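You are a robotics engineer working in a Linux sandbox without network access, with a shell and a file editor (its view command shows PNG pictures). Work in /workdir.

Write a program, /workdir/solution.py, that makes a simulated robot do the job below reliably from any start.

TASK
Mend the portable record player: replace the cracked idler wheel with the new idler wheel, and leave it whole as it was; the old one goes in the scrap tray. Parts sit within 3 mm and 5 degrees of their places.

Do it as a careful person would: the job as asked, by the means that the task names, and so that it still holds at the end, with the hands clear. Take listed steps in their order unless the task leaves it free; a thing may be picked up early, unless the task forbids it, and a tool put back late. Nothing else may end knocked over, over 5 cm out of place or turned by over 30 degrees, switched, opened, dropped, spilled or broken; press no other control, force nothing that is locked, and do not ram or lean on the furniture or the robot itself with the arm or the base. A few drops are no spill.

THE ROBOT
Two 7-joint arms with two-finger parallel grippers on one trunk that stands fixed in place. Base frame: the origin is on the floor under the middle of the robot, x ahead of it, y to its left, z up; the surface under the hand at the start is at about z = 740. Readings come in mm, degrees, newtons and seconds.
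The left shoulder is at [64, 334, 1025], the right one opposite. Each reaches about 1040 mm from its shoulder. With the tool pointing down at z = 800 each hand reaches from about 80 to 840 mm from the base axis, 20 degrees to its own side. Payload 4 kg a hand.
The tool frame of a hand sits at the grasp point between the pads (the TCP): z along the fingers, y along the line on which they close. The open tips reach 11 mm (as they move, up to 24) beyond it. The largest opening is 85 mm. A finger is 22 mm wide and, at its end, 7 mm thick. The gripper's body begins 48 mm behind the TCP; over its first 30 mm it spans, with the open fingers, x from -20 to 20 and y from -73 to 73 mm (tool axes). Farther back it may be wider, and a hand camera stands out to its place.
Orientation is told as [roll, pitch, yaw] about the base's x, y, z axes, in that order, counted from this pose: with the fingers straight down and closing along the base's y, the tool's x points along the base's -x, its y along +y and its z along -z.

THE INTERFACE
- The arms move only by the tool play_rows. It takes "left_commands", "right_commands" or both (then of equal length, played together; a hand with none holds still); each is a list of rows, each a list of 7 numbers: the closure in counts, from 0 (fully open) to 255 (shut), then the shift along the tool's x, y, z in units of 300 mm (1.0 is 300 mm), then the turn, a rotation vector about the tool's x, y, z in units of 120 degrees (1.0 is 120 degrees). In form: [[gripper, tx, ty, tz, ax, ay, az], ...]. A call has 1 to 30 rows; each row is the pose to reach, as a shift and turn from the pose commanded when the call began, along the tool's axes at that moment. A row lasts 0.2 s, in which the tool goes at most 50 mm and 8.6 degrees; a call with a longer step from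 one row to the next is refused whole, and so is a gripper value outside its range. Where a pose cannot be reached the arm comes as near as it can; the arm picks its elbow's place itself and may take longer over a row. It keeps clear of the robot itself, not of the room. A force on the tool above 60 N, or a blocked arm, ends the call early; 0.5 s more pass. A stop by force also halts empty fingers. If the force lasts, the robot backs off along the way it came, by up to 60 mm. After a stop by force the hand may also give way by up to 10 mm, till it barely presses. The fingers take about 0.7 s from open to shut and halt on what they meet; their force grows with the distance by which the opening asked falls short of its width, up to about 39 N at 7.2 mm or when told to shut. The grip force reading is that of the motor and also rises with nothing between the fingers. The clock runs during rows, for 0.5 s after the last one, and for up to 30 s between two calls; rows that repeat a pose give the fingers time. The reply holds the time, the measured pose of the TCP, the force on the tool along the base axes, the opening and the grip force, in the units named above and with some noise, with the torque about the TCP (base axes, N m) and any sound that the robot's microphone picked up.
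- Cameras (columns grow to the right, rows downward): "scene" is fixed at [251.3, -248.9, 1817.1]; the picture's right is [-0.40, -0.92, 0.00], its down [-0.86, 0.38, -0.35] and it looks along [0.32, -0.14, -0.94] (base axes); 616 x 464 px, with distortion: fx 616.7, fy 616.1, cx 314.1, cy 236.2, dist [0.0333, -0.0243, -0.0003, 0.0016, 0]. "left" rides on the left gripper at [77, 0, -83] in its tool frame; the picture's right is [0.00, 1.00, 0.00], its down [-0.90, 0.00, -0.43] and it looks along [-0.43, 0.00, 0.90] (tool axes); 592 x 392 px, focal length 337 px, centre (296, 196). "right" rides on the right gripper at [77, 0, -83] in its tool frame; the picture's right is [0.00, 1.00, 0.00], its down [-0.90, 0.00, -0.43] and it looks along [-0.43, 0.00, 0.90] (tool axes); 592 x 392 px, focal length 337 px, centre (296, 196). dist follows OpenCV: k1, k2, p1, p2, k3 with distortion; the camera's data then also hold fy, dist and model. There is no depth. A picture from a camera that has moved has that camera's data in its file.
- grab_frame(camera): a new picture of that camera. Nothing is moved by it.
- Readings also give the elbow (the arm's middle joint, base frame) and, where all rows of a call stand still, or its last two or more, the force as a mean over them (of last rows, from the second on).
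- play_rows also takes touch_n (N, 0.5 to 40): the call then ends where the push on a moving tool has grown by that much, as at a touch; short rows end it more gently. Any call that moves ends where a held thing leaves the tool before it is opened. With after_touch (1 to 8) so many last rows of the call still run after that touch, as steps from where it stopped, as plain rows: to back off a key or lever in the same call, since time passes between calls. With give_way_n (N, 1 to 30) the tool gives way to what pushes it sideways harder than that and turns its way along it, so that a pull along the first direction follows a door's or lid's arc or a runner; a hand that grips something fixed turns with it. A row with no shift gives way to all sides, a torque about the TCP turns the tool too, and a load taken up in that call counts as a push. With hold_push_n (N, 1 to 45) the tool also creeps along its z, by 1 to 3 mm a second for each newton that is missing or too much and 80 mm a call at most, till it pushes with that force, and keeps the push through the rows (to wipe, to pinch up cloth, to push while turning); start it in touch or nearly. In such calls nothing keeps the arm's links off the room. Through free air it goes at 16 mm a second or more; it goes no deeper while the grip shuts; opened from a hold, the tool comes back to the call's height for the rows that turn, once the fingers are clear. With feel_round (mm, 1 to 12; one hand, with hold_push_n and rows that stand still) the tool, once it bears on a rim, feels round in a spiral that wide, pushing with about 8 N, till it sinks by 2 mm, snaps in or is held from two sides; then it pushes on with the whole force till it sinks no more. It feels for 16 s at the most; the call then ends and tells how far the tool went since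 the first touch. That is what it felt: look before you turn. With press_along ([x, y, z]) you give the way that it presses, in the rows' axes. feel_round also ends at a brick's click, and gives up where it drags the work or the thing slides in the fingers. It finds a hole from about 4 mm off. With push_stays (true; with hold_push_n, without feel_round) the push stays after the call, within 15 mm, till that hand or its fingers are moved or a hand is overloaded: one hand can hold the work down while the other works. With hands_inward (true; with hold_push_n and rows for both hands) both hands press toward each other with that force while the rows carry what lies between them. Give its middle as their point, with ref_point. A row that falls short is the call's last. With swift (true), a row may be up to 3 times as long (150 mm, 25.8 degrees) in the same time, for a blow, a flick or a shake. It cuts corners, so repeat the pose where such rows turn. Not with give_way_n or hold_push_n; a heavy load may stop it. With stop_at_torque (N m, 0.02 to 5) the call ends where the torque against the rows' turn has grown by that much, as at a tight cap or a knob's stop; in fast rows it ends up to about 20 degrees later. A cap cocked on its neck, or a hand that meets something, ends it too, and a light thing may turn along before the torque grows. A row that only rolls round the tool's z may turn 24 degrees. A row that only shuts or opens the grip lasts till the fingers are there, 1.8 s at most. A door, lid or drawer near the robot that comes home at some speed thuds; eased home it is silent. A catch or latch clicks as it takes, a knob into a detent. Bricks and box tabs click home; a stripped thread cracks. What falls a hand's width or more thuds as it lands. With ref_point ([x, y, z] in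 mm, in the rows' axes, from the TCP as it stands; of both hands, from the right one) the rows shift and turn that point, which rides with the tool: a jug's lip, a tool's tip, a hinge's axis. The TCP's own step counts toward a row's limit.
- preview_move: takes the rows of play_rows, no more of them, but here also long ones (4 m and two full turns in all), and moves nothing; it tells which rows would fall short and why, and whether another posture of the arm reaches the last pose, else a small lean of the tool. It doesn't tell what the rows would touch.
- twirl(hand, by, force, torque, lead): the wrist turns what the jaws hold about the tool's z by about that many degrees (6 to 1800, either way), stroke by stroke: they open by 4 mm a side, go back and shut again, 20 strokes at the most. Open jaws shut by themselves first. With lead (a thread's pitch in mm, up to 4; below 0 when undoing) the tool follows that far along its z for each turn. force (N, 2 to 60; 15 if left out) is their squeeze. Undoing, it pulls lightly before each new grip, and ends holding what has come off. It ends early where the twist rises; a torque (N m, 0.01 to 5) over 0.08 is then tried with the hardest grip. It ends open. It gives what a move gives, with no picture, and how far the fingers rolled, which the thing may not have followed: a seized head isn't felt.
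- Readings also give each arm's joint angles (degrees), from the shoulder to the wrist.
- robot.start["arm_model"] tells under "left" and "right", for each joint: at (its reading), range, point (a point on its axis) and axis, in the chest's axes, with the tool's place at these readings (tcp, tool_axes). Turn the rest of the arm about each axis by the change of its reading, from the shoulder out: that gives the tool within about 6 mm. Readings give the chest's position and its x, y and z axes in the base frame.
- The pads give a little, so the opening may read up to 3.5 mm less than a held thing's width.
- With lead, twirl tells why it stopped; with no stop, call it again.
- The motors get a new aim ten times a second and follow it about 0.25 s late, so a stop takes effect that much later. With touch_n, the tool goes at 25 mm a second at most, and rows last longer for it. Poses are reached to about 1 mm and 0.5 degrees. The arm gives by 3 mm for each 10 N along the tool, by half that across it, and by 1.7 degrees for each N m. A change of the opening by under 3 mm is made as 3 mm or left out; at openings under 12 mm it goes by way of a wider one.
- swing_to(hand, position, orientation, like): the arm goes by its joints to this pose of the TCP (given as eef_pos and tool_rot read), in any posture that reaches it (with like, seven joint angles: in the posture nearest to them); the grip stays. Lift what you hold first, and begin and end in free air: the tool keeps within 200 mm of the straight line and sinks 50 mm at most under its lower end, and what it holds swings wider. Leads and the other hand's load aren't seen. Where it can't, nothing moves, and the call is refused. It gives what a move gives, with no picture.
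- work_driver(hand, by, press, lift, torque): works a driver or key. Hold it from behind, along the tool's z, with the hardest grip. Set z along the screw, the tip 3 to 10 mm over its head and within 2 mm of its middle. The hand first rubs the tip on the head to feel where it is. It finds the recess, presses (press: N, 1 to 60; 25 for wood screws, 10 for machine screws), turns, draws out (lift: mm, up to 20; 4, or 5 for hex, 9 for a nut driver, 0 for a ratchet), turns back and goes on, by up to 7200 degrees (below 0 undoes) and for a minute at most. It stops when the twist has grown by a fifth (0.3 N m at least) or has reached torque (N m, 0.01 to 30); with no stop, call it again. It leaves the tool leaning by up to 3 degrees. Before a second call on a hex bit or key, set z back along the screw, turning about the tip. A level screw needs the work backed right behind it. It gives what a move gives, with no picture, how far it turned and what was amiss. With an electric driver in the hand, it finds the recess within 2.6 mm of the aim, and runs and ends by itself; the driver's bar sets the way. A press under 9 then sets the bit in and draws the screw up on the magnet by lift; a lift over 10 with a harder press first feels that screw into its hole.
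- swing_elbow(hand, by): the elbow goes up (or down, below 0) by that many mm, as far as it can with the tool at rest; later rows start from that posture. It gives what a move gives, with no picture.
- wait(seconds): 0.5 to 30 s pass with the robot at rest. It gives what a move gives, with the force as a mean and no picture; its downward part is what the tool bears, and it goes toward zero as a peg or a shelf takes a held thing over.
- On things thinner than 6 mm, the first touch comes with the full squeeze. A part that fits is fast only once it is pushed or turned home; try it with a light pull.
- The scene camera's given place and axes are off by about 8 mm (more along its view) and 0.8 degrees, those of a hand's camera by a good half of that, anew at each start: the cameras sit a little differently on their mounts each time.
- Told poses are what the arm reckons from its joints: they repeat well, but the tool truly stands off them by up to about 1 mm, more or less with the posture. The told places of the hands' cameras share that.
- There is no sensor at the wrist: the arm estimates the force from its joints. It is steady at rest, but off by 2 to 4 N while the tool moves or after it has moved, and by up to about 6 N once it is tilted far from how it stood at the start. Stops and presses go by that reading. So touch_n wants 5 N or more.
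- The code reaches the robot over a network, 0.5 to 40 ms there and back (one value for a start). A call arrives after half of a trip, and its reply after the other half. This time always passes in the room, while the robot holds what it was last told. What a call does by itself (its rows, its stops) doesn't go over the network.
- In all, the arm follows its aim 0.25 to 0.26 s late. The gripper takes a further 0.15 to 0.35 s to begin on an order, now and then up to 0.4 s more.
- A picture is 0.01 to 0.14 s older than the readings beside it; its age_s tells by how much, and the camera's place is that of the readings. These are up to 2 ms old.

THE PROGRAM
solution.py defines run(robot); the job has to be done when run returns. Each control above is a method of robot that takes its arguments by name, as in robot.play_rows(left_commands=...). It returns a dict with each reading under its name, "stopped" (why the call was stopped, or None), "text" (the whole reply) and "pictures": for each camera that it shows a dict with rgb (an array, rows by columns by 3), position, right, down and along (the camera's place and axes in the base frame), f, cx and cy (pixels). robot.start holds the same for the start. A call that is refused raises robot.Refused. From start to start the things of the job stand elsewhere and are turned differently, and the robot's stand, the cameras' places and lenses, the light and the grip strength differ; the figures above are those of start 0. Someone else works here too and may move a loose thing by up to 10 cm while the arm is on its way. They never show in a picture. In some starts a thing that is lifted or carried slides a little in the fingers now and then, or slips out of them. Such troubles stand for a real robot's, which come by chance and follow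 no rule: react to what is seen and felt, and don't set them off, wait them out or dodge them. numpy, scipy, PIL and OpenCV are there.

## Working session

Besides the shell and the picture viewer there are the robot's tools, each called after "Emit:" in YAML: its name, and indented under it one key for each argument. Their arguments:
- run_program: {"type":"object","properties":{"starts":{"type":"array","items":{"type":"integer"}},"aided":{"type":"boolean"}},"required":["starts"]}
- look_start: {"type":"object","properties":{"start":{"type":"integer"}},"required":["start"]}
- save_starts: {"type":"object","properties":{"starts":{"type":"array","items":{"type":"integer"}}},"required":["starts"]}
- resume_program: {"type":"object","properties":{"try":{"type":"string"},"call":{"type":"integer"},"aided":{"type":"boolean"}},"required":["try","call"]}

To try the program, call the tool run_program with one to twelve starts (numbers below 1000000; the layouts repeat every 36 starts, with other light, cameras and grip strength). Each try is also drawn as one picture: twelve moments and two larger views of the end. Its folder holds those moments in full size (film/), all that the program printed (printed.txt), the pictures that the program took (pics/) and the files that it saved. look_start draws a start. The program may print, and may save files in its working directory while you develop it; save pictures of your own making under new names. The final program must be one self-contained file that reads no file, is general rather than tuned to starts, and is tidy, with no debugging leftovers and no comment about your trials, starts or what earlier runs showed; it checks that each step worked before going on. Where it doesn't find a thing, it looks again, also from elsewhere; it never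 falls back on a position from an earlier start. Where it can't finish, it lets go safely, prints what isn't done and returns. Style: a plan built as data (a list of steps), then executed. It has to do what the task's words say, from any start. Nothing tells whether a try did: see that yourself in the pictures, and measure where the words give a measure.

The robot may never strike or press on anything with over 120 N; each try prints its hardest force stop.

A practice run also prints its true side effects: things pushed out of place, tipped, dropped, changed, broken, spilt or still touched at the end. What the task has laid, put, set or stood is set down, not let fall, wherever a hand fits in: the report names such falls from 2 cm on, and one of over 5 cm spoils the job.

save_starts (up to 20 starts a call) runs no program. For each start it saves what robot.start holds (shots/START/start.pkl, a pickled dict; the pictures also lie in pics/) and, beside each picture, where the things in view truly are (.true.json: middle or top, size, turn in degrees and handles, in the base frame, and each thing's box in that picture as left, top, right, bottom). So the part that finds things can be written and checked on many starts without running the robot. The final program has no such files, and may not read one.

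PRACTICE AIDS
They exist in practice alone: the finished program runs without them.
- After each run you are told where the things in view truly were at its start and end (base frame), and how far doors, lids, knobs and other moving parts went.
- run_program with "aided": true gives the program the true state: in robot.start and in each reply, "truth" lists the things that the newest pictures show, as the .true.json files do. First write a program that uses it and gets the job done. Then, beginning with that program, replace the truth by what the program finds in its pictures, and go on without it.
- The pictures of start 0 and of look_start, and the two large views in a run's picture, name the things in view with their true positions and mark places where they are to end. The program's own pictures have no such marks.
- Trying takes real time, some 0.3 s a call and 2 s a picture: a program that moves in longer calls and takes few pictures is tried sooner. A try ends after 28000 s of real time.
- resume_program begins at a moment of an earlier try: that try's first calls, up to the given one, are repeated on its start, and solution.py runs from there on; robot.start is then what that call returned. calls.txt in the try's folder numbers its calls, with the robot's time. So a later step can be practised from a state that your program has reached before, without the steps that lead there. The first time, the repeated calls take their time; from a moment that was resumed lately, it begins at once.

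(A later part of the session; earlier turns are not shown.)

```bash
cd /workdir && ls && cat mk.sh && wc -l src/*.py dev.py && cat src/a_head.py src/b_shapes.py src/c_vision.py
```

```text
base.py
cal.pkl
cal0.py
cal1.py
cal2.py
cal3.pkl
dev.py
dim.py
e1.py
e2.py
e3.py
e4.py
e5.py
ed.py
final.py
mk.sh
mont.py
off.py
ov.py
pics
rect0.py
runs
shots
show.py
solution.py
src
start0
t1.py
t10.py
t2.py
t3.py
t4.py
t5.py
t6.py
t7.py
t8.py
t9.py
tab.py
#!/bin/bash
cd /workdir; cat src/[a-g]_*.py > final.py
if [ "$1" = final ]; then cp final.py solution.py; else cat final.py dev.py $1 > solution.py; fi
python3 -c "exec(open('/workdir/final.py').read())" && wc -l final.py
   81 src/a_head.py
   99 src/b_shapes.py
  221 src/c_vision.py
  127 src/d_hand.py
   81 src/e_ground.py
  468 src/f_job.py
   41 src/g_plan.py
   50 dev.py
 1168 total
"""Mend the portable record player: swap its cracked idler wheel for the new one.

The right hand does the work and finds everything with its own camera, by fitting
the outlines of the parts to the edges in its pictures.  Units: mm, degrees, newtons.
"""
from dataclasses import dataclass, field

import cv2
import numpy as np
from scipy.ndimage import (binary_closing, binary_dilation, binary_opening, distance_transform_edt, label,
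                           map_coordinates)
from scipy.spatial.transform import Rotation

UP = np.array([0.0, 0.0, 1.0])
LIGHT, YELLOW, RED = range(3)          # colour channels in which an edge shows


class Trouble(Exception):
    """A step went wrong in a way that looking and trying again may mend."""


def turn(rotation_vector):
    return Rotation.from_rotvec(rotation_vector, degrees=True).as_matrix()


def heading(degrees):
    return np.array([np.cos(np.radians(degrees)), np.sin(np.radians(degrees)), 0.0])


def unit(vectors):
    return vectors / (np.linalg.norm(vectors, axis=-1, keepdims=True) + 1e-9)


def gap(a, b):
    """Level distance between two points."""
    return float(np.hypot(a[0] - b[0], a[1] - b[1]))


def at_height(point, z):
    return np.array([point[0], point[1], z], float)


def tip_reach(opening):
    """How far the fingertips stand beyond the TCP at this opening."""
    return float(np.interp(opening, [0, 22, 36, 44, 60, 85], [24.0, 23.9, 22.7, 21.7, 18.6, 10.8]))


@dataclass
class Pose:
    """Where a thing's foot is and how its axes lie; score is the share of its outline that was seen."""
    place: np.ndarray
    axes: np.ndarray = field(default_factory=lambda: np.eye(3))
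    score: float = 0.0

    def outward(self, points):
        return self.place + np.asarray(points, float) @ self.axes.T

    def inward(self, points):
        return (np.asarray(points, float) - self.place) @ self.axes

    def carry(self, inner):
        return Pose(self.outward(inner.place), self.axes @ inner.axes, inner.score)

    def relate(self, outer):
        return Pose(self.inward(outer.place), self.axes.T @ outer.axes, outer.score)

    def nudged(self, change):
        return Pose(self.place + change[:3], turn(change[3:6]) @ self.axes, self.score)

    def raised(self, by):
        return Pose(self.place + by * UP, self.axes, self.score)

    @property
    def yaw(self):
        return float(np.degrees(np.arctan2(self.axes[1, 0], self.axes[0, 0])))

    @property
    def tilt(self):
        return float(np.degrees(np.arccos(np.clip(self.axes[2, 2], -1, 1))))


# ---------------------------------------------------------------- outlines
# An outline is a list of pieces.  Given the eye in the thing's own frame, a piece
# gives rows of: point, direction along the edge, outward direction, channel, and
# the sign of the channel's step going outward (0: either way).

def edge_rows(points, along, outward, channel, sign):
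    columns = [np.broadcast_to(c, points.shape) for c in (points, along, outward)]
    return np.hstack(columns + [np.broadcast_to([channel, sign], (len(points), 2))])


def ring(radius, z, channel, sign, count, side=None, at=(0, 0)):
    """A level circle; side keeps only its 'near' or its 'far' arc."""
    angles = (np.arange(count) + 0.5) * 2 * np.pi / count
    outward = np.stack([np.cos(angles), np.sin(angles), 0 * angles], 1)
    points = np.array([*at, z]) + radius * outward
    rows = edge_rows(points, np.cross(UP, outward), outward, channel, sign)

    def piece(eye):
        near = ((eye - points) * outward).sum(1) > 0
        return rows if side is None else rows[near == (side == "near")]
    return piece


def wall(radius, low, high, channel, sign, count, at=(0, 0)):
    """The two side edges of an upright cylinder."""
    def piece(eye):
        toward = eye[:2] - at
        if np.hypot(*toward) < radius + 0.15 * abs(eye[2] - high):
            return np.zeros((0, 11))
        middle = np.degrees(np.arctan2(toward[1], toward[0]))
        spread = np.degrees(np.arccos(radius / np.hypot(*toward)))
        axis = np.linspace([*at, low], [*at, high], count + 2)[1:-1]
        sides = [heading(middle + spread), heading(middle - spread)]
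        return np.vstack([edge_rows(axis + radius * s, UP, s, channel, sign) for s in sides])
    return piece


def line(start, end, channel, sign, count, side=None):
    """A level edge whose outside lies to the right of start -> end."""
    points = np.linspace(start, end, count).astype(float)
    along = unit(points[-1] - points[0])
    outward = np.cross(along, UP)
    rows = edge_rows(points, along, outward, channel, sign)

    def piece(eye):
        near = (eye - points[0]) @ outward > 0
        return rows if side is None or near == (side == "near") else rows[:0]
    return piece


def frame(middle, half, corner, z, channel, sign, count, side=None):
    """The straight parts of a level rectangle with rounded corners."""
    pieces = []
    for k in range(4):
        outward, along = heading(90 * k), heading(90 * k + 90)
        centre = np.array([*middle, z]) + half[k % 2] * outward
        reach = (half[1 - k % 2] - corner) * along
        pieces.append(line(centre - reach, centre + reach, channel, sign, count, side))
    return pieces


def box_points(x, y, z):
    return np.array([[a, b, c] for a in x for b in y for c in z], float)


def drum_points(radius, heights, at=(0, 0)):
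    return np.array([[*at, z] + radius * heading(a) for a in range(0, 360, 15) for z in heights])


# The player's frame: origin on the table under the spindle, x toward the tone arm.
BODY_MIDDLE, BODY_HALF = (40.0, -5.0), (150.0, 110.0)
DECK, CAP_TOP = 75.0, 129.6
PIN, PULLEY = (40.0, -40.0), (13.4, -48.8)
TRAY_HALF, TRAY_FLOOR, TRAY_RIM = (65.0, 50.0), 4.0, 30.0

PLAYER_SOLIDS = [
    box_points((-110, 190), (-115, 105), (0, DECK)), box_points((125, 180), (-100, 100), (DECK, 124)),
    drum_points(11, (DECK, 96)), drum_points(4, (DECK, 124)), drum_points(4, (DECK, 91), at=PULLEY)]
TRAY_SOLIDS = [box_points(x, y, (0, TRAY_RIM)) for x, y in (
    ((-65, 65), (47, 50)), ((-65, 65), (-50, -47)), ((62, 65), (-50, 50)), ((-65, -62), (-50, 50)))]

PLAYER_EDGES = frame(BODY_MIDDLE, (142.3, 102.2), 10, 73.0, RED, 1, 24)
SPINDLE_EDGES = [
    ring(11.25, 95.5, LIGHT, 0, 28), wall(3.47, 99.0, 122.0, LIGHT, 0, 10), ring(2.4, 123.5, LIGHT, -1, 10),
    ring(10.65, 76.3, LIGHT, 0, 28, at=PULLEY), wall(3.6, 77.0, 88.0, YELLOW, -1, 6, at=PULLEY)]
PIN_EDGES = [ring(5.55, 79.7, LIGHT, 0, 16, at=PIN), ring(1.95, 92.2, LIGHT, -1, 10, at=PIN)]
TRAY_EDGES = frame((0, 0), (64.5, 49.5), 10, TRAY_RIM, RED, -1, 12)
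MAT_EDGES = [
    ring(79.0, 22.0, LIGHT, 1, 96, "near"), ring(79.0, 23.0, LIGHT, 1, 96, "far"),
    ring(26.0, 23.0, LIGHT, -1, 48, "near")]
PLATTER_EDGES = MAT_EDGES + [ring(4.0, 34.0, LIGHT, 1, 20), ring(18.5, 34.0, LIGHT, -1, 40, "far")]
TYRE_EDGES = [ring(21.9, 8.6, LIGHT, 1, 24, "far"), ring(21.9, 0.0, LIGHT, 1, 16, "near")]
OLD_WHEEL_EDGES = TYRE_EDGES + [ring(17.5, 9.0, YELLOW, -1, 48), ring(3.2, 13.0, YELLOW, 1, 14)]
NEW_WHEEL_EDGES = TYRE_EDGES + [ring(17.5, 9.0, LIGHT, -1, 48), ring(3.2, 13.0, LIGHT, 1, 14)]
CAP_EDGES = [
    ring(10.6, 15.3, LIGHT, 1, 32, "far"), ring(10.6, 0.0, LIGHT, 1, 32, "near"),
    wall(10.6, 0.0, 15.3, LIGHT, 1, 3)]


# ---------------------------------------------------------------- vision

def camera_pose(picture):
    axes = np.stack([picture[k] for k in ("right", "down", "along")], 1)
    return Pose(np.array(picture["position"], float), Rotation.from_matrix(axes).as_matrix())


class View:
    """A picture of the hand camera, with the hand's pose when it was taken."""

    def __init__(self, picture, tool, opening, mount):
        self.tool, self.opening, self.told = tool, opening, camera_pose(picture)
        self.focal = np.array([picture["f"], picture.get("fy", picture["f"])], float)
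        self.centre = np.array([picture["cx"], picture["cy"]], float) - 0.5
        rgb = np.asarray(picture["rgb"], np.float32)
        if picture.get("dist") is not None:
            matrix = np.diag([*self.focal, 1.0])
            matrix[:2, 2] = self.centre
            rgb = cv2.undistort(rgb, matrix, np.array(picture["dist"], float))
        self.rgb = cv2.GaussianBlur(rgb, (0, 0), 0.7)
        r, g, b = np.moveaxis(self.rgb, 2, 0)
        self.channels = np.stack([(r + g + b) / 3, (r + g) / 2 - b, r - g])
        self.slope_cache = {}
        self.set_mount(mount)
        self.clear = np.ones(rgb.shape[:2], np.uint8)
        self.hide_fingers()

    def set_mount(self, mount):
        """Put the camera where it truly sits: a shift and a turn from its told pose."""
        self.camera = self.told.carry(Pose(np.array(mount[:3]), turn(mount[3:6])))

    def hide(self, points):
        hull = cv2.convexHull(np.int32(np.clip(self.project(points), -3000, 3000)))
        cv2.fillConvexPoly(self.clear, hull, 0)

    def hide_fingers(self):
        pad, tip = self.opening / 2, tip_reach(self.opening)
        for side in (1, -1):
            finger = np.vstack([box_points((-12, 12), (pad - 1.5, pad + 9), (tip + 2,)),
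                                box_points((-15, 17), (pad - 1.5, pad + 23), (tip - 22, tip - 60))])
            knuckle = box_points((-20, 21), (pad - 4, pad + 45), (tip - 44, tip - 70))
            for points in (finger, knuckle):
                self.hide(self.tool.outward(points * [1, side, 1]))

    def project(self, points):
        seen = self.camera.inward(points)
        return self.centre + self.focal * seen[..., :2] / np.maximum(seen[..., 2:], 1.0)

    def shows(self, pixels, margin=3):
        height, width = self.clear.shape
        u, v = np.moveaxis(np.rint(pixels).astype(int), -1, 0)
        inside = (u >= margin) & (v >= margin) & (u < width - margin) & (v < height - margin)
        return inside & (self.clear[np.clip(v, 0, height - 1), np.clip(u, 0, width - 1)] > 0)

    def colours(self, points):
        """The colours of those of the points that show."""
        pixels = self.project(points)
        u, v = np.rint(pixels[self.shows(pixels)]).astype(int).T
        return self.rgb[v, u]

    def outline(self, edges, pose):
        """The outline's points, their pixels, their outward normals there, channels and signs."""
        eye = pose.inward(self.camera.place)
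        rows = np.vstack([piece(eye) for piece in edges])
        points = rows[:, :3]
        pixels, ahead, beyond = (self.project(pose.outward(points + step))
                                 for step in (0, 0.1 * rows[:, 3:6], 0.1 * rows[:, 6:9]))
        normals = unit((ahead - pixels)[:, ::-1] * [1, -1])
        normals *= np.where(((beyond - pixels) * normals).sum(1) < 0, -1, 1)[:, None]
        return points, pixels, normals, rows[:, 9].astype(int), rows[:, 10]

    def slopes(self, grain):
        """Gradients of the channels that depend little on the light, none longer than one."""
        if grain not in self.slope_cache:
            r, g, b = np.moveaxis(np.log(cv2.GaussianBlur(self.rgb, (0, 0), 0.75 * grain) + 14), 2, 0)
            fields = []
            for image, faint in (((r + g + b) / 3, 0.05), ((r + g) / 2 - b, 0.03), (r - g, 0.02)):
                slope = np.stack(np.gradient(image)[::-1], -1) * grain
                fields.append(slope / np.sqrt((slope ** 2).sum(-1, keepdims=True) + faint ** 2))
            self.slope_cache[grain] = np.stack(fields)
        return self.slope_cache[grain]

    def match(self, edges, pose, reach):
        """Look for the edge across each visible point of the outline, up to reach pixels away."""
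        everything = self.outline(edges, pose)
        visible = self.shows(everything[1])
        points, pixels, normals, channel, sign = (a[visible] for a in everything)
        steps = np.arange(-reach - 1.0, reach + 1.01, 0.5)
        probes = pixels[:, None] + steps[:, None] * normals[:, None]
        where = [np.broadcast_to(channel[:, None], probes.shape[:2]), probes[..., 1], probes[..., 0]]
        values = map_coordinates(self.channels, where, order=1, mode="nearest")
        rise = values[:, 3:] - values[:, :-3]
        rise = np.where(sign[:, None] == 0, abs(rise), rise * sign[:, None])
        offsets = steps[:-3] + 0.75
        peaks = (rise[:, 1:-1] >= rise[:, :-2]) & (rise[:, 1:-1] > rise[:, 2:])
        merit = np.where(peaks, rise[:, 1:-1], 0) / (1 + (offsets[1:-1] / reach) ** 2)
        rows, best = np.arange(len(points)), merit.argmax(1) + 1
        before, top, after = (rise[rows, best + k] for k in (-1, 0, 1))
        shift = offsets[best] + 0.25 * (before - after) / np.minimum(before - 2 * top + after, -1e-6)
        where = [np.zeros(len(points)), pixels[:, 1], pixels[:, 0]]
        brightness = map_coordinates(self.channels, where, order=1, mode="nearest")
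        found = (merit.max(1) > 0) & (top > 2.5 + 0.03 * brightness)
        spots = pixels + shift[:, None] * normals
        return Match(self, points[found], spots[found], normals[found], len(points), len(visible))


@dataclass
class Match:
    """Points of an outline, paired with the edge spots found for them in a view."""
    view: View
    points: np.ndarray
    spots: np.ndarray
    normals: np.ndarray
    visible: int
    total: int

    def misses(self, pose):
        return ((self.view.project(pose.outward(self.points)) - self.spots) * self.normals).sum(1)


def solve(misses, start, spread, tolerance):
    """Robust least squares; spread tells how far each unknown may stray from zero (0: held)."""
    values, free = np.array(start, float), np.flatnonzero(spread)
    stiffness = np.diag(1 / np.asarray(spread, float)[free] ** 2)
    for _ in range(4):
        now = misses(values)
        slopes = np.stack([(misses(values + 0.01 * np.eye(len(values))[k]) - now) / 0.01 for k in free], 1)
        weighted = slopes.T / (1 + (now / tolerance) ** 2) ** 2
        values[free] -= np.linalg.solve(weighted @ slopes + stiffness, weighted @ now + stiffness @ values[free])
    return values


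SLIDE = (30, 30, 0, 0, 0, 0)           # freedoms of a fit: shifts, then turns
SLIDE_AND_TURN = (30, 30, 0, 0, 0, 10)
SHIFT = (30, 30, 30, 0, 0, 0)
SHIFT_AND_TIP = (30, 30, 30, 10, 10, 0)


def fit(views, edges, guess, freedoms=SLIDE, reach=6):
    """The pose near the guess at which the outline lies best on the edges of the views."""
    change = np.zeros(6)
    for span in (reach, max(reach / 2, 3), 3, 2):
        matches = [view.match(edges, guess.nudged(change), span) for view in views]
        change = solve(lambda c: np.concatenate([m.misses(guess.nudged(c)) for m in matches]),
                       change, freedoms, span / 2)
    pose = guess.nudged(change)
    hits = sum((abs(m.misses(pose)) < 1.2).sum() for m in matches)
    pose.score = hits / max(sum(m.visible for m in matches), 0.5 * matches[0].total)
    return pose


def scan(view, edges, middle, radius, turns=(np.eye(3),), grain=1.5, keep=4):
    """The most promising poses of an outline in a level square round middle."""
    slopes, best = view.slopes(grain), []
    height, width = view.clear.shape
    count = int(np.ceil(radius / 60))
    half = radius / count
    middles = (2 * np.arange(count) + 1 - count) * half
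    for tile in middle + box_points(middles, middles, (0,)):
        pixel = view.project(tile)
        scale = np.linalg.norm(tile - view.camera.place) / view.focal[0]
        if (abs(pixel - view.centre) > view.centre + 1.5 * half / scale + 60).any():
            continue
        steps = np.linspace(-half, half, int(2 * half / (0.9 * grain * scale)) + 2)
        shifts = np.stack([*np.meshgrid(steps, steps), np.zeros((len(steps),) * 2)], -1).reshape(-1, 3)
        for axes in turns:
            pose = Pose(tile, axes)
            points, _, normals, channel, sign = view.outline(edges, pose)
            pixels = view.project(pose.outward(points) + shifts[:, None])
            visible = view.shows(pixels)
            u, v = np.moveaxis(np.clip(np.rint(pixels).astype(int), 0, [width - 1, height - 1]), -1, 0)
            agreement = (slopes[channel, v, u] * normals).sum(-1) * sign * visible
            scores = agreement.sum(1) / np.maximum(visible.sum(1), 0.7 * len(points))
            best.append(Pose(tile + shifts[scores.argmax()], axes, scores.max()))
    chosen = []
    for pose in sorted(best, key=lambda p: -p.score):
        if len(chosen) < keep and all(gap(pose.place, other.place) > 10 for other in chosen):
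            chosen.append(pose)
    return chosen


def detect(views, edges, middle, radius, turns=(np.eye(3),), grain=1.5, freedoms=SLIDE):
    """Poses of an outline near middle, with the one that fits all the views best first."""
    guesses = [guess for view in views for guess in scan(view, edges, middle, radius, turns, grain)]
    return sorted((fit(views, edges, guess, freedoms, 2 + 2 * grain) for guess in guesses), key=lambda p: -p.score)


def colour_at(views, points):
    seen = np.vstack([view.colours(points) for view in views])
    return np.median(seen, 0) + 1 if len(seen) else np.full(3, np.nan)


def yaws(low, high, step):
    return [turn(angle * UP) for angle in np.arange(low, high, step)]


def calibrate(views, platter):
    """The camera's mount and the platter's pose, from views of the platter from several sides."""
    values = np.zeros(9)

    def misses(v):
        for view in views:
            view.set_mount(v[:6])
        return np.concatenate([m.misses(Pose(platter.place + v[6:])) for m in matches])

    own_poses = []
    for view in views:
        view.set_mount(values[:6])
        found = [pose for rise in (-16, -8, 0, 8, 16)
                 for pose in detect([view], MAT_EDGES, platter.place + rise * UP, 26, grain=3, freedoms=SHIFT_AND_TIP)]
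        own_poses.append(max(found, key=lambda pose: pose.score, default=Pose(platter.place)))
    matches = [view.match(MAT_EDGES, pose, 2) for view, pose in zip(views, own_poses) if pose.score > 0.5]
    if len(matches) < len(views) - 1:
        raise Trouble("the platter shows too badly to check the camera on it")
    for tolerance in (30, 5, 1.5, 1.0):
        values = solve(misses, values, (6, 6, 6, 0.4, 0.4, 0.4, 30, 30, 0), tolerance)
    if np.median(abs(misses(values))) > 0.8:
        raise Trouble("the views of the platter disagree")
    return values[:6], Pose(platter.place + values[6:])
```

```bash
cd /workdir && cat src/d_hand.py src/e_ground.py src/g_plan.py dev.py
```

```text
# ---------------------------------------------------------------- the hand

DOWN = np.diag([-1.0, 1.0, -1.0])
ARM_REACH = 712.0                      # from the shoulder to the wrist
LIGHT_TOUCH = 6.0


def attitude(yaw, lean=0.0):
    """The tool's axes: fingers down, turned by yaw, leaning about the line on which they close."""
    return turn(yaw * UP) @ DOWN @ turn([0, lean, 0])


def wrist_yaw(axes):
    """The tool's yaw, counted the way round that the wrist can turn."""
    return (np.degrees(np.arctan2(-axes[0, 1], axes[1, 1])) + 35) % 360 - 35


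def angle_between(a, b):
    return float(np.degrees(Rotation.from_matrix(a.T @ b).magnitude()))


def between(start, end, step):
    """Poses that lead from start to end in steps that a row allows."""
    low, high = wrist_yaw(start.axes), wrist_yaw(end.axes)
    first, last = turn(-low * UP) @ start.axes, turn(-high * UP) @ end.axes
    rest = Rotation.from_matrix(first.T @ last).as_rotvec(degrees=True)
    count = max(np.linalg.norm(end.place - start.place) / step, np.hypot(high - low, np.linalg.norm(rest)) / 7.5)
    shares = np.linspace(0, 1, int(np.ceil(count + 1e-6)) + 1)[1:]
    return [Pose(start.place + s * (end.place - start.place),
                 turn((low + s * (high - low)) * UP) @ first @ turn(s * rest)) for s in shares]


class Hand:
    """One arm, its gripper and its camera."""

    def __init__(self, robot, side):
        self.robot, self.side, self.reply = robot, side, robot.start
        self.closure, self.sounds, self.mount = 0.0, [], np.zeros(6)
        model = robot.start["arm_model"][side]
        self.shoulder = np.add(robot.start["chest position"], model["point"][1])
        self.tool_from_camera = camera_pose(robot.start["pictures"][side]).relate(self.tool)
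        self.wrist = np.linalg.norm(np.subtract(model["point"][5], model["tcp"]))

    @property
    def tool(self):
        turned = Rotation.from_euler("xyz", self.reply[self.side + "_tool_rot"], degrees=True)
        return Pose(np.array(self.reply[self.side + "_eef_pos"], float), turned.as_matrix() @ DOWN)

    @property
    def opening(self):
        return self.reply[self.side + "_gripper_width"]

    @property
    def push(self):
        return self.reply[self.side + "_contact_force"][2]

    @property
    def is_twisted(self):
        """Whether the shoulder is near a place where it locks or comes to its end."""
        swivel, lift = self.reply[self.side + "_joint angles"][:2]
        return lift < 8 or abs(swivel) > 120

    def bearing(self, place):
        return np.degrees(np.arctan2(place[1] - self.shoulder[1], place[0] - self.shoulder[0]))

    def yaws_at(self, place):
        """The yaws that the wrist allows there."""
        return np.arange(max(0, self.bearing(place) + 15), min(305, self.bearing(place) + 330), 10)

    def is_at(self, pose, tolerance):
        return max(np.linalg.norm(self.tool.place - pose.place), angle_between(self.tool.axes, pose.axes)) < tolerance

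    def within_reach(self, tool):
        """This pose, drawn level toward the shoulder as far as the arm's length asks."""
        arm = tool.outward([0, 0, -self.wrist]) - self.shoulder
        excess = np.hypot(*arm[:2]) - np.sqrt(max(ARM_REACH ** 2 - arm[2] ** 2, 0))
        return Pose(tool.place - max(excess, 0) * unit(at_height(arm, 0)), tool.axes)

    def play(self, poses, **guards):
        """One call through these poses; tells why it was stopped, if it was."""
        steps = [self.tool.relate(pose) for pose in poses]
        rows = [[self.closure, *(step.place / 300), *(Rotation.from_matrix(step.axes).as_rotvec(degrees=True) / 120)]
                for step in steps]
        self.reply = self.robot.play_rows(**{self.side + "_commands": np.array(rows).tolist()}, **guards)
        self.sounds += [line for line in self.reply["text"].splitlines() if line.startswith("heard")]
        return self.reply["stopped"]

    def move(self, *stations, step=40.0, **guards):
        """Go through the stations.  With a guard, tells whether that stopped the hand."""
        poses = [self.tool]
        for station in stations:
            poses += between(poses[-1], station, step)
        poses = poses[1:] + ([] if guards else poses[-1:] * 2)
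        while poses:
            rows = [pose for pose in poses[:30] if abs(wrist_yaw(pose.axes) - wrist_yaw(self.tool.axes)) < 165]
            stopped = self.play(rows, **guards)
            if stopped:
                if guards:
                    return True
                raise Trouble(f"the arm was stopped: {stopped}")
            if not self.is_at(rows[-1], 6):
                # The arm gives under a load, so a move that begins under one ends short.
                if self.play(between(self.tool, rows[-1], step)[:30], **guards) or not self.is_at(rows[-1], 6):
                    raise Trouble("the arm falls short")
            poses = poses[len(rows):]
        return False

    def shift(self, by, **options):
        return self.move(Pose(self.tool.place + by, self.tool.axes), **options)

    def swing(self, place, yaw):
        """Go by the joints to this place, into an easy posture with the elbow up."""
        like = [self.bearing(place) + 20, 25, 30, 75, -10, 90, yaw - self.bearing(place) - 170]
        self.reply = self.robot.swing_to(hand=self.side, position=[float(x) for x in place],
                                         orientation=[0, 0, float(yaw)], like=[float(x) for x in like])

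    def set_opening(self, width, wait=True):
        """Without wait, the fingers go there during the next move."""
        self.closure = float(np.clip((85 - width) * 3, 0, 255))
        if wait:
            self.play([self.tool] * 2)

    def look(self):
        picture = self.robot.grab_frame(camera=self.side)["pictures"][self.side]
        return View(picture, camera_pose(picture).carry(self.tool_from_camera), self.opening, self.mount)


# ---------------------------------------------------------------- the table

class Ground:
    """A grid over the table: which cells are bare, and where unknown things stand."""
    CELL = 4.0

    def __init__(self, level):
        self.level = level
        axes = np.arange(100, 1200, self.CELL), np.arange(-1200, 500, self.CELL), [level]
        self.cells = np.stack(np.meshgrid(*axes, indexing="ij"), -1)[:, :, 0]
        self.bare = np.zeros(self.cells.shape[:2], bool)
        self.strange = ~self.bare

    def index(self, points):
        cells = np.rint((points[..., :2] - self.cells[0, 0, :2]) / self.CELL)
        return np.clip(cells, 0, np.array(self.bare.shape) - 1).astype(np.int32)

    def relief(self, solids):
        """The height over the table of these convex solids, each given by its corners."""
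        heights = np.zeros(self.bare.shape, np.float32)
        for corners in sorted(solids, key=lambda c: c[:, 2].max()):
            hull = cv2.convexHull(self.index(corners)[:, ::-1].copy())
            cv2.fillConvexPoly(heights, hull, float(corners[:, 2].max() - self.level))
        return heights

    def distance_to(self, cells):
        return distance_transform_edt(~cells) * self.CELL

    def learn(self, views, known):
        """Bare table is the smooth patch of each picture that reaches round the known things."""
        away = self.distance_to(self.relief(known) > 0)
        seeds = (away > 20) & (away < 80)
        sightings = []
        for view in views:
            for corners in known:
                view.hide(corners)
            steep = np.linalg.norm(view.slopes(1.5), axis=-1).max(0) > 0.5
            patches = label(~binary_dilation(steep) & (view.clear > 0))[0]
            pixels = view.project(self.cells)
            u, v = np.moveaxis(np.clip(np.rint(pixels).astype(int), 0, np.array(patches.shape[::-1]) - 1), -1, 0)
            sightings.append(np.where(view.shows(pixels), patches[v, u], 0))
        for seen in sightings + sightings[::-1]:
            votes = np.bincount(seen[(seeds | self.bare) & (seen > 0)], minlength=1)
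            if votes.max() > 150:
                self.bare |= seen == votes.argmax()
        self.bare = binary_closing(self.bare, iterations=2)
        self.strange = binary_opening(~self.bare & (away > 45), iterations=3)

    def roomy_spot(self, radius, solids, near, usable):
        """A spot with bare table all round a disc of this radius, not farther from near than need be."""
        room = self.distance_to(~self.bare | (self.relief(solids) > 0)) - radius
        merit = np.minimum(room, 75) - 0.08 * np.linalg.norm(self.cells - near, axis=-1)
        merit[(room < 8) | ~usable(self.cells)] = -np.inf
        if np.isinf(merit.max()):
            raise Trouble("there is no room on the table")
        return self.cells[np.unravel_index(merit.argmax(), merit.shape)]

    def clearest(self, tools, opening, solids):
        """Of these (pose, cost) choices for the hand, the pose that keeps best clear of everything."""
        heights = self.relief(solids)
        pad, tip = opening / 2, tip_reach(opening)
        side = np.vstack([box_points((-11, 0, 11), (pad, pad + 7), (tip,)),
                          box_points((-13, 0, 13), (pad, pad + 10, pad + 20), (tip - 24,)),
                          box_points((-20, 0, 20), (0, 25, 50, 73), (-48,)),
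                          box_points((55, 80, 105), (0, 30), (-65,)), box_points((-48, 48), (0, 40), (-100,))])
        outline = np.vstack([side, side * [1, -1, 1]])
        layers = []
        for tall, margin, weight in ((0, 3, 1.0), (0, 14, 0.1), (0, 40, 0.005), (260, 12, 0.01)):
            disc = cv2.getStructuringElement(cv2.MORPH_ELLIPSE, (2 * round(margin / self.CELL) + 1,) * 2)
            layers.append((weight, cv2.dilate(np.float32(self.strange) * tall if tall else heights, disc)))

        def cost(choice):
            points = choice[0].outward(outline)
            where = tuple(self.index(points).T)
            return choice[1] + sum(weight * np.clip(self.level + tops[where] - points[:, 2], 0, 30).sum()
                                   for weight, tops in layers)
        if not tools:
            raise Trouble("that is out of reach")
        return min(tools, key=cost)[0]


# ---------------------------------------------------------------- the plan

ATTEMPTS = 8

PLAN = [
    ("move the left hand out of the way", Job.stow_idle_hand),
    ("find the player", Job.find_platter),
    ("gauge the player", Job.gauge_player),
    ("find the tray and the new wheel", Job.survey_table),
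    ("pull the cap off and lay it aside", Job.bring, "cap", TABLE),
    ("lift the platter off and lay it aside", Job.bring, "platter", TABLE),
    ("put the old wheel in the scrap tray", Job.bring, "old wheel", TRAY),
    ("fit the new wheel", Job.bring, "new wheel", PLAYER),
    ("put the platter back", Job.bring, "platter", PLAYER),
    ("put the cap back", Job.bring, "cap", PLAYER),
    ("press the cap home", Job.press_cap_home),
    ("check the player and withdraw", Job.check_and_withdraw),
]


def attempt(robot, job, title, action, *arguments):
    """Try a step until it has worked, taking stock after each trouble."""
    for number in range(ATTEMPTS):
        try:
            if number:
                job.recover()
            action(job, *arguments)
            return True
        except (Trouble, robot.Refused) as trouble:
            print(f"{title}: {trouble}")
    return False


def run(robot):
    job = Job(robot)
    for index, step in enumerate(PLAN):
        if not attempt(robot, job, *step):
            attempt(robot, job, "let go safely", Job.let_go)
            print("Not done:", "; ".join(title for title, *_ in PLAN[index:]))
            return
    print("The player is mended and whole; the old wheel is in the scrap tray.")


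# ================= development harness =================
import pickle as _pk, time as _tm, traceback as _tb
np.set_printoptions(suppress=True, precision=1, linewidth=200)
_log=open('log.txt','w'); _n=[0]; _truth={}; _J=[None]
def _L(*a): print(*a,file=_log,flush=True)
_NAMES={'cap':'spindle cap','platter':'silver platter','old wheel':'cracked idler wheel','new wheel':'new idler wheel'}
_look=Hand.look
def _look2(self):
    R=self.robot.grab_frame(camera=self.side); P=dict(R['pictures'][self.side]); j=_J[0]; v=View(P,camera_pose(P).carry(self.tool_from_camera),self.opening,self.mount)
    P.update(tcp=v.tool.place,R=v.tool.axes,width=self.opening,truth=R.get('truth'),mount=self.mount,
             held=j and j.held and (j.held.name,j.held.hold.place,j.held.hold.axes),
             parts=j and {n:(p.pose.place,p.pose.axes) for n,p in j.parts.items() if p.pose},player=j and j.player and (j.player.place,j.player.axes))
    _pk.dump(P,open(f'x_{_n[0]:03d}.pkl','wb'))
    for t in R.get('truth') or []: _truth[t['name']]=t
    s=''
    if j and j.held and _NAMES[j.held.name] in [t['name'] for t in R.get('truth') or []]:
        t=_truth[_NAMES[j.held.name]]; e=v.tool.carry(j.held.hold)
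        s=f"held err {np.array(t['centre'])-e.outward([0,0,j.held.drums[-1][1]/2])} tilt {t['tilt']}/{e.tilt:.1f}"
    _L(f'      look {_n[0]}',v.tool.place,s); _n[0]+=1
    return v
Hand.look=_look2
_play=Hand.play
def _play2(self,poses,**g):
    r=_play(self,poses,**g); x=[l for l in self.reply['text'].split('\n') if not l.startswith(('left','right','chest','clock','stopped'))]
    _L('      play',self.reply['clock'],len(poses),g or '',self.tool.place,round(wrist_yaw(self.tool.axes)),'w',self.opening,'F',self.reply[self.side+'_contact_force'],'J',np.rint(self.reply[self.side+'_joint angles']).astype(int),(r or '')[:(45 if 'as much as' in (r or '') else 400)],x or '')
    if not r and not self.is_at(poses[-1],6): _L('  SHORT',poses[-1].place,[l for l in self.reply['text'].split('\n') if ':' not in l[:24] or 'short' in l])
    if any('heard' in l and 'pop' not in l and 'snap' not in l for l in x) or (r and 'as much as' not in r): print('  !',(r or '')[:120],x)
    return r
Hand.play=_play2
def _wrap(name):
    f=getattr(Job,name)
    def g(self,*a):
        _J[0]=self; _L('  >',name,*[getattr(x,'name',x) for x in a if not isinstance(x,(list,View,Pose))])
        p=a[0] if a and isinstance(a[0],Part) else self.held; h=p and p.hold
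        try: r=f(self,*a)
        except Trouble as e: _L('  X',name,e); raise
        finally:
            if name in('follow','pick_out'): _L('    ',p.name,p.pose and p.pose.place,p.pose and round(p.pose.score,2),'lost' if p.lost else '',_truth.get(_NAMES[p.name],{}).get('centre',''))
        if name=='check_hold' and p.hold is not h:
            m=f'  slid {p.name} {p.hold.place-h.place} {angle_between(p.hold.axes,h.axes):.1f}'; _L(m); print(m)
        if name=='take': _L('     hold',p.hold.place,round(p.hold.score,2))
        if name=='gauge_player': _L('     level',self.level,'mount',self.hand.mount,'player',self.player.place,self.player.yaw)
        if name in('tray_in','player_in'): _L('    ',r and (r.place,round(r.yaw),round(r.score,2)))
        return r
    setattr(Job,name,g)
    for i,s in enumerate(PLAN):
        if s[1] is f: PLAN[i]=(s[0],g,*s[2:])
for _k in 'untwist find_platter gauge_player player_in survey_table tray_in pick_out search follow take check_hold release put_on_table put_in_tray put_on_player bring feel_top press_cap_home check_and_withdraw recover'.split(): _wrap(_k)
```

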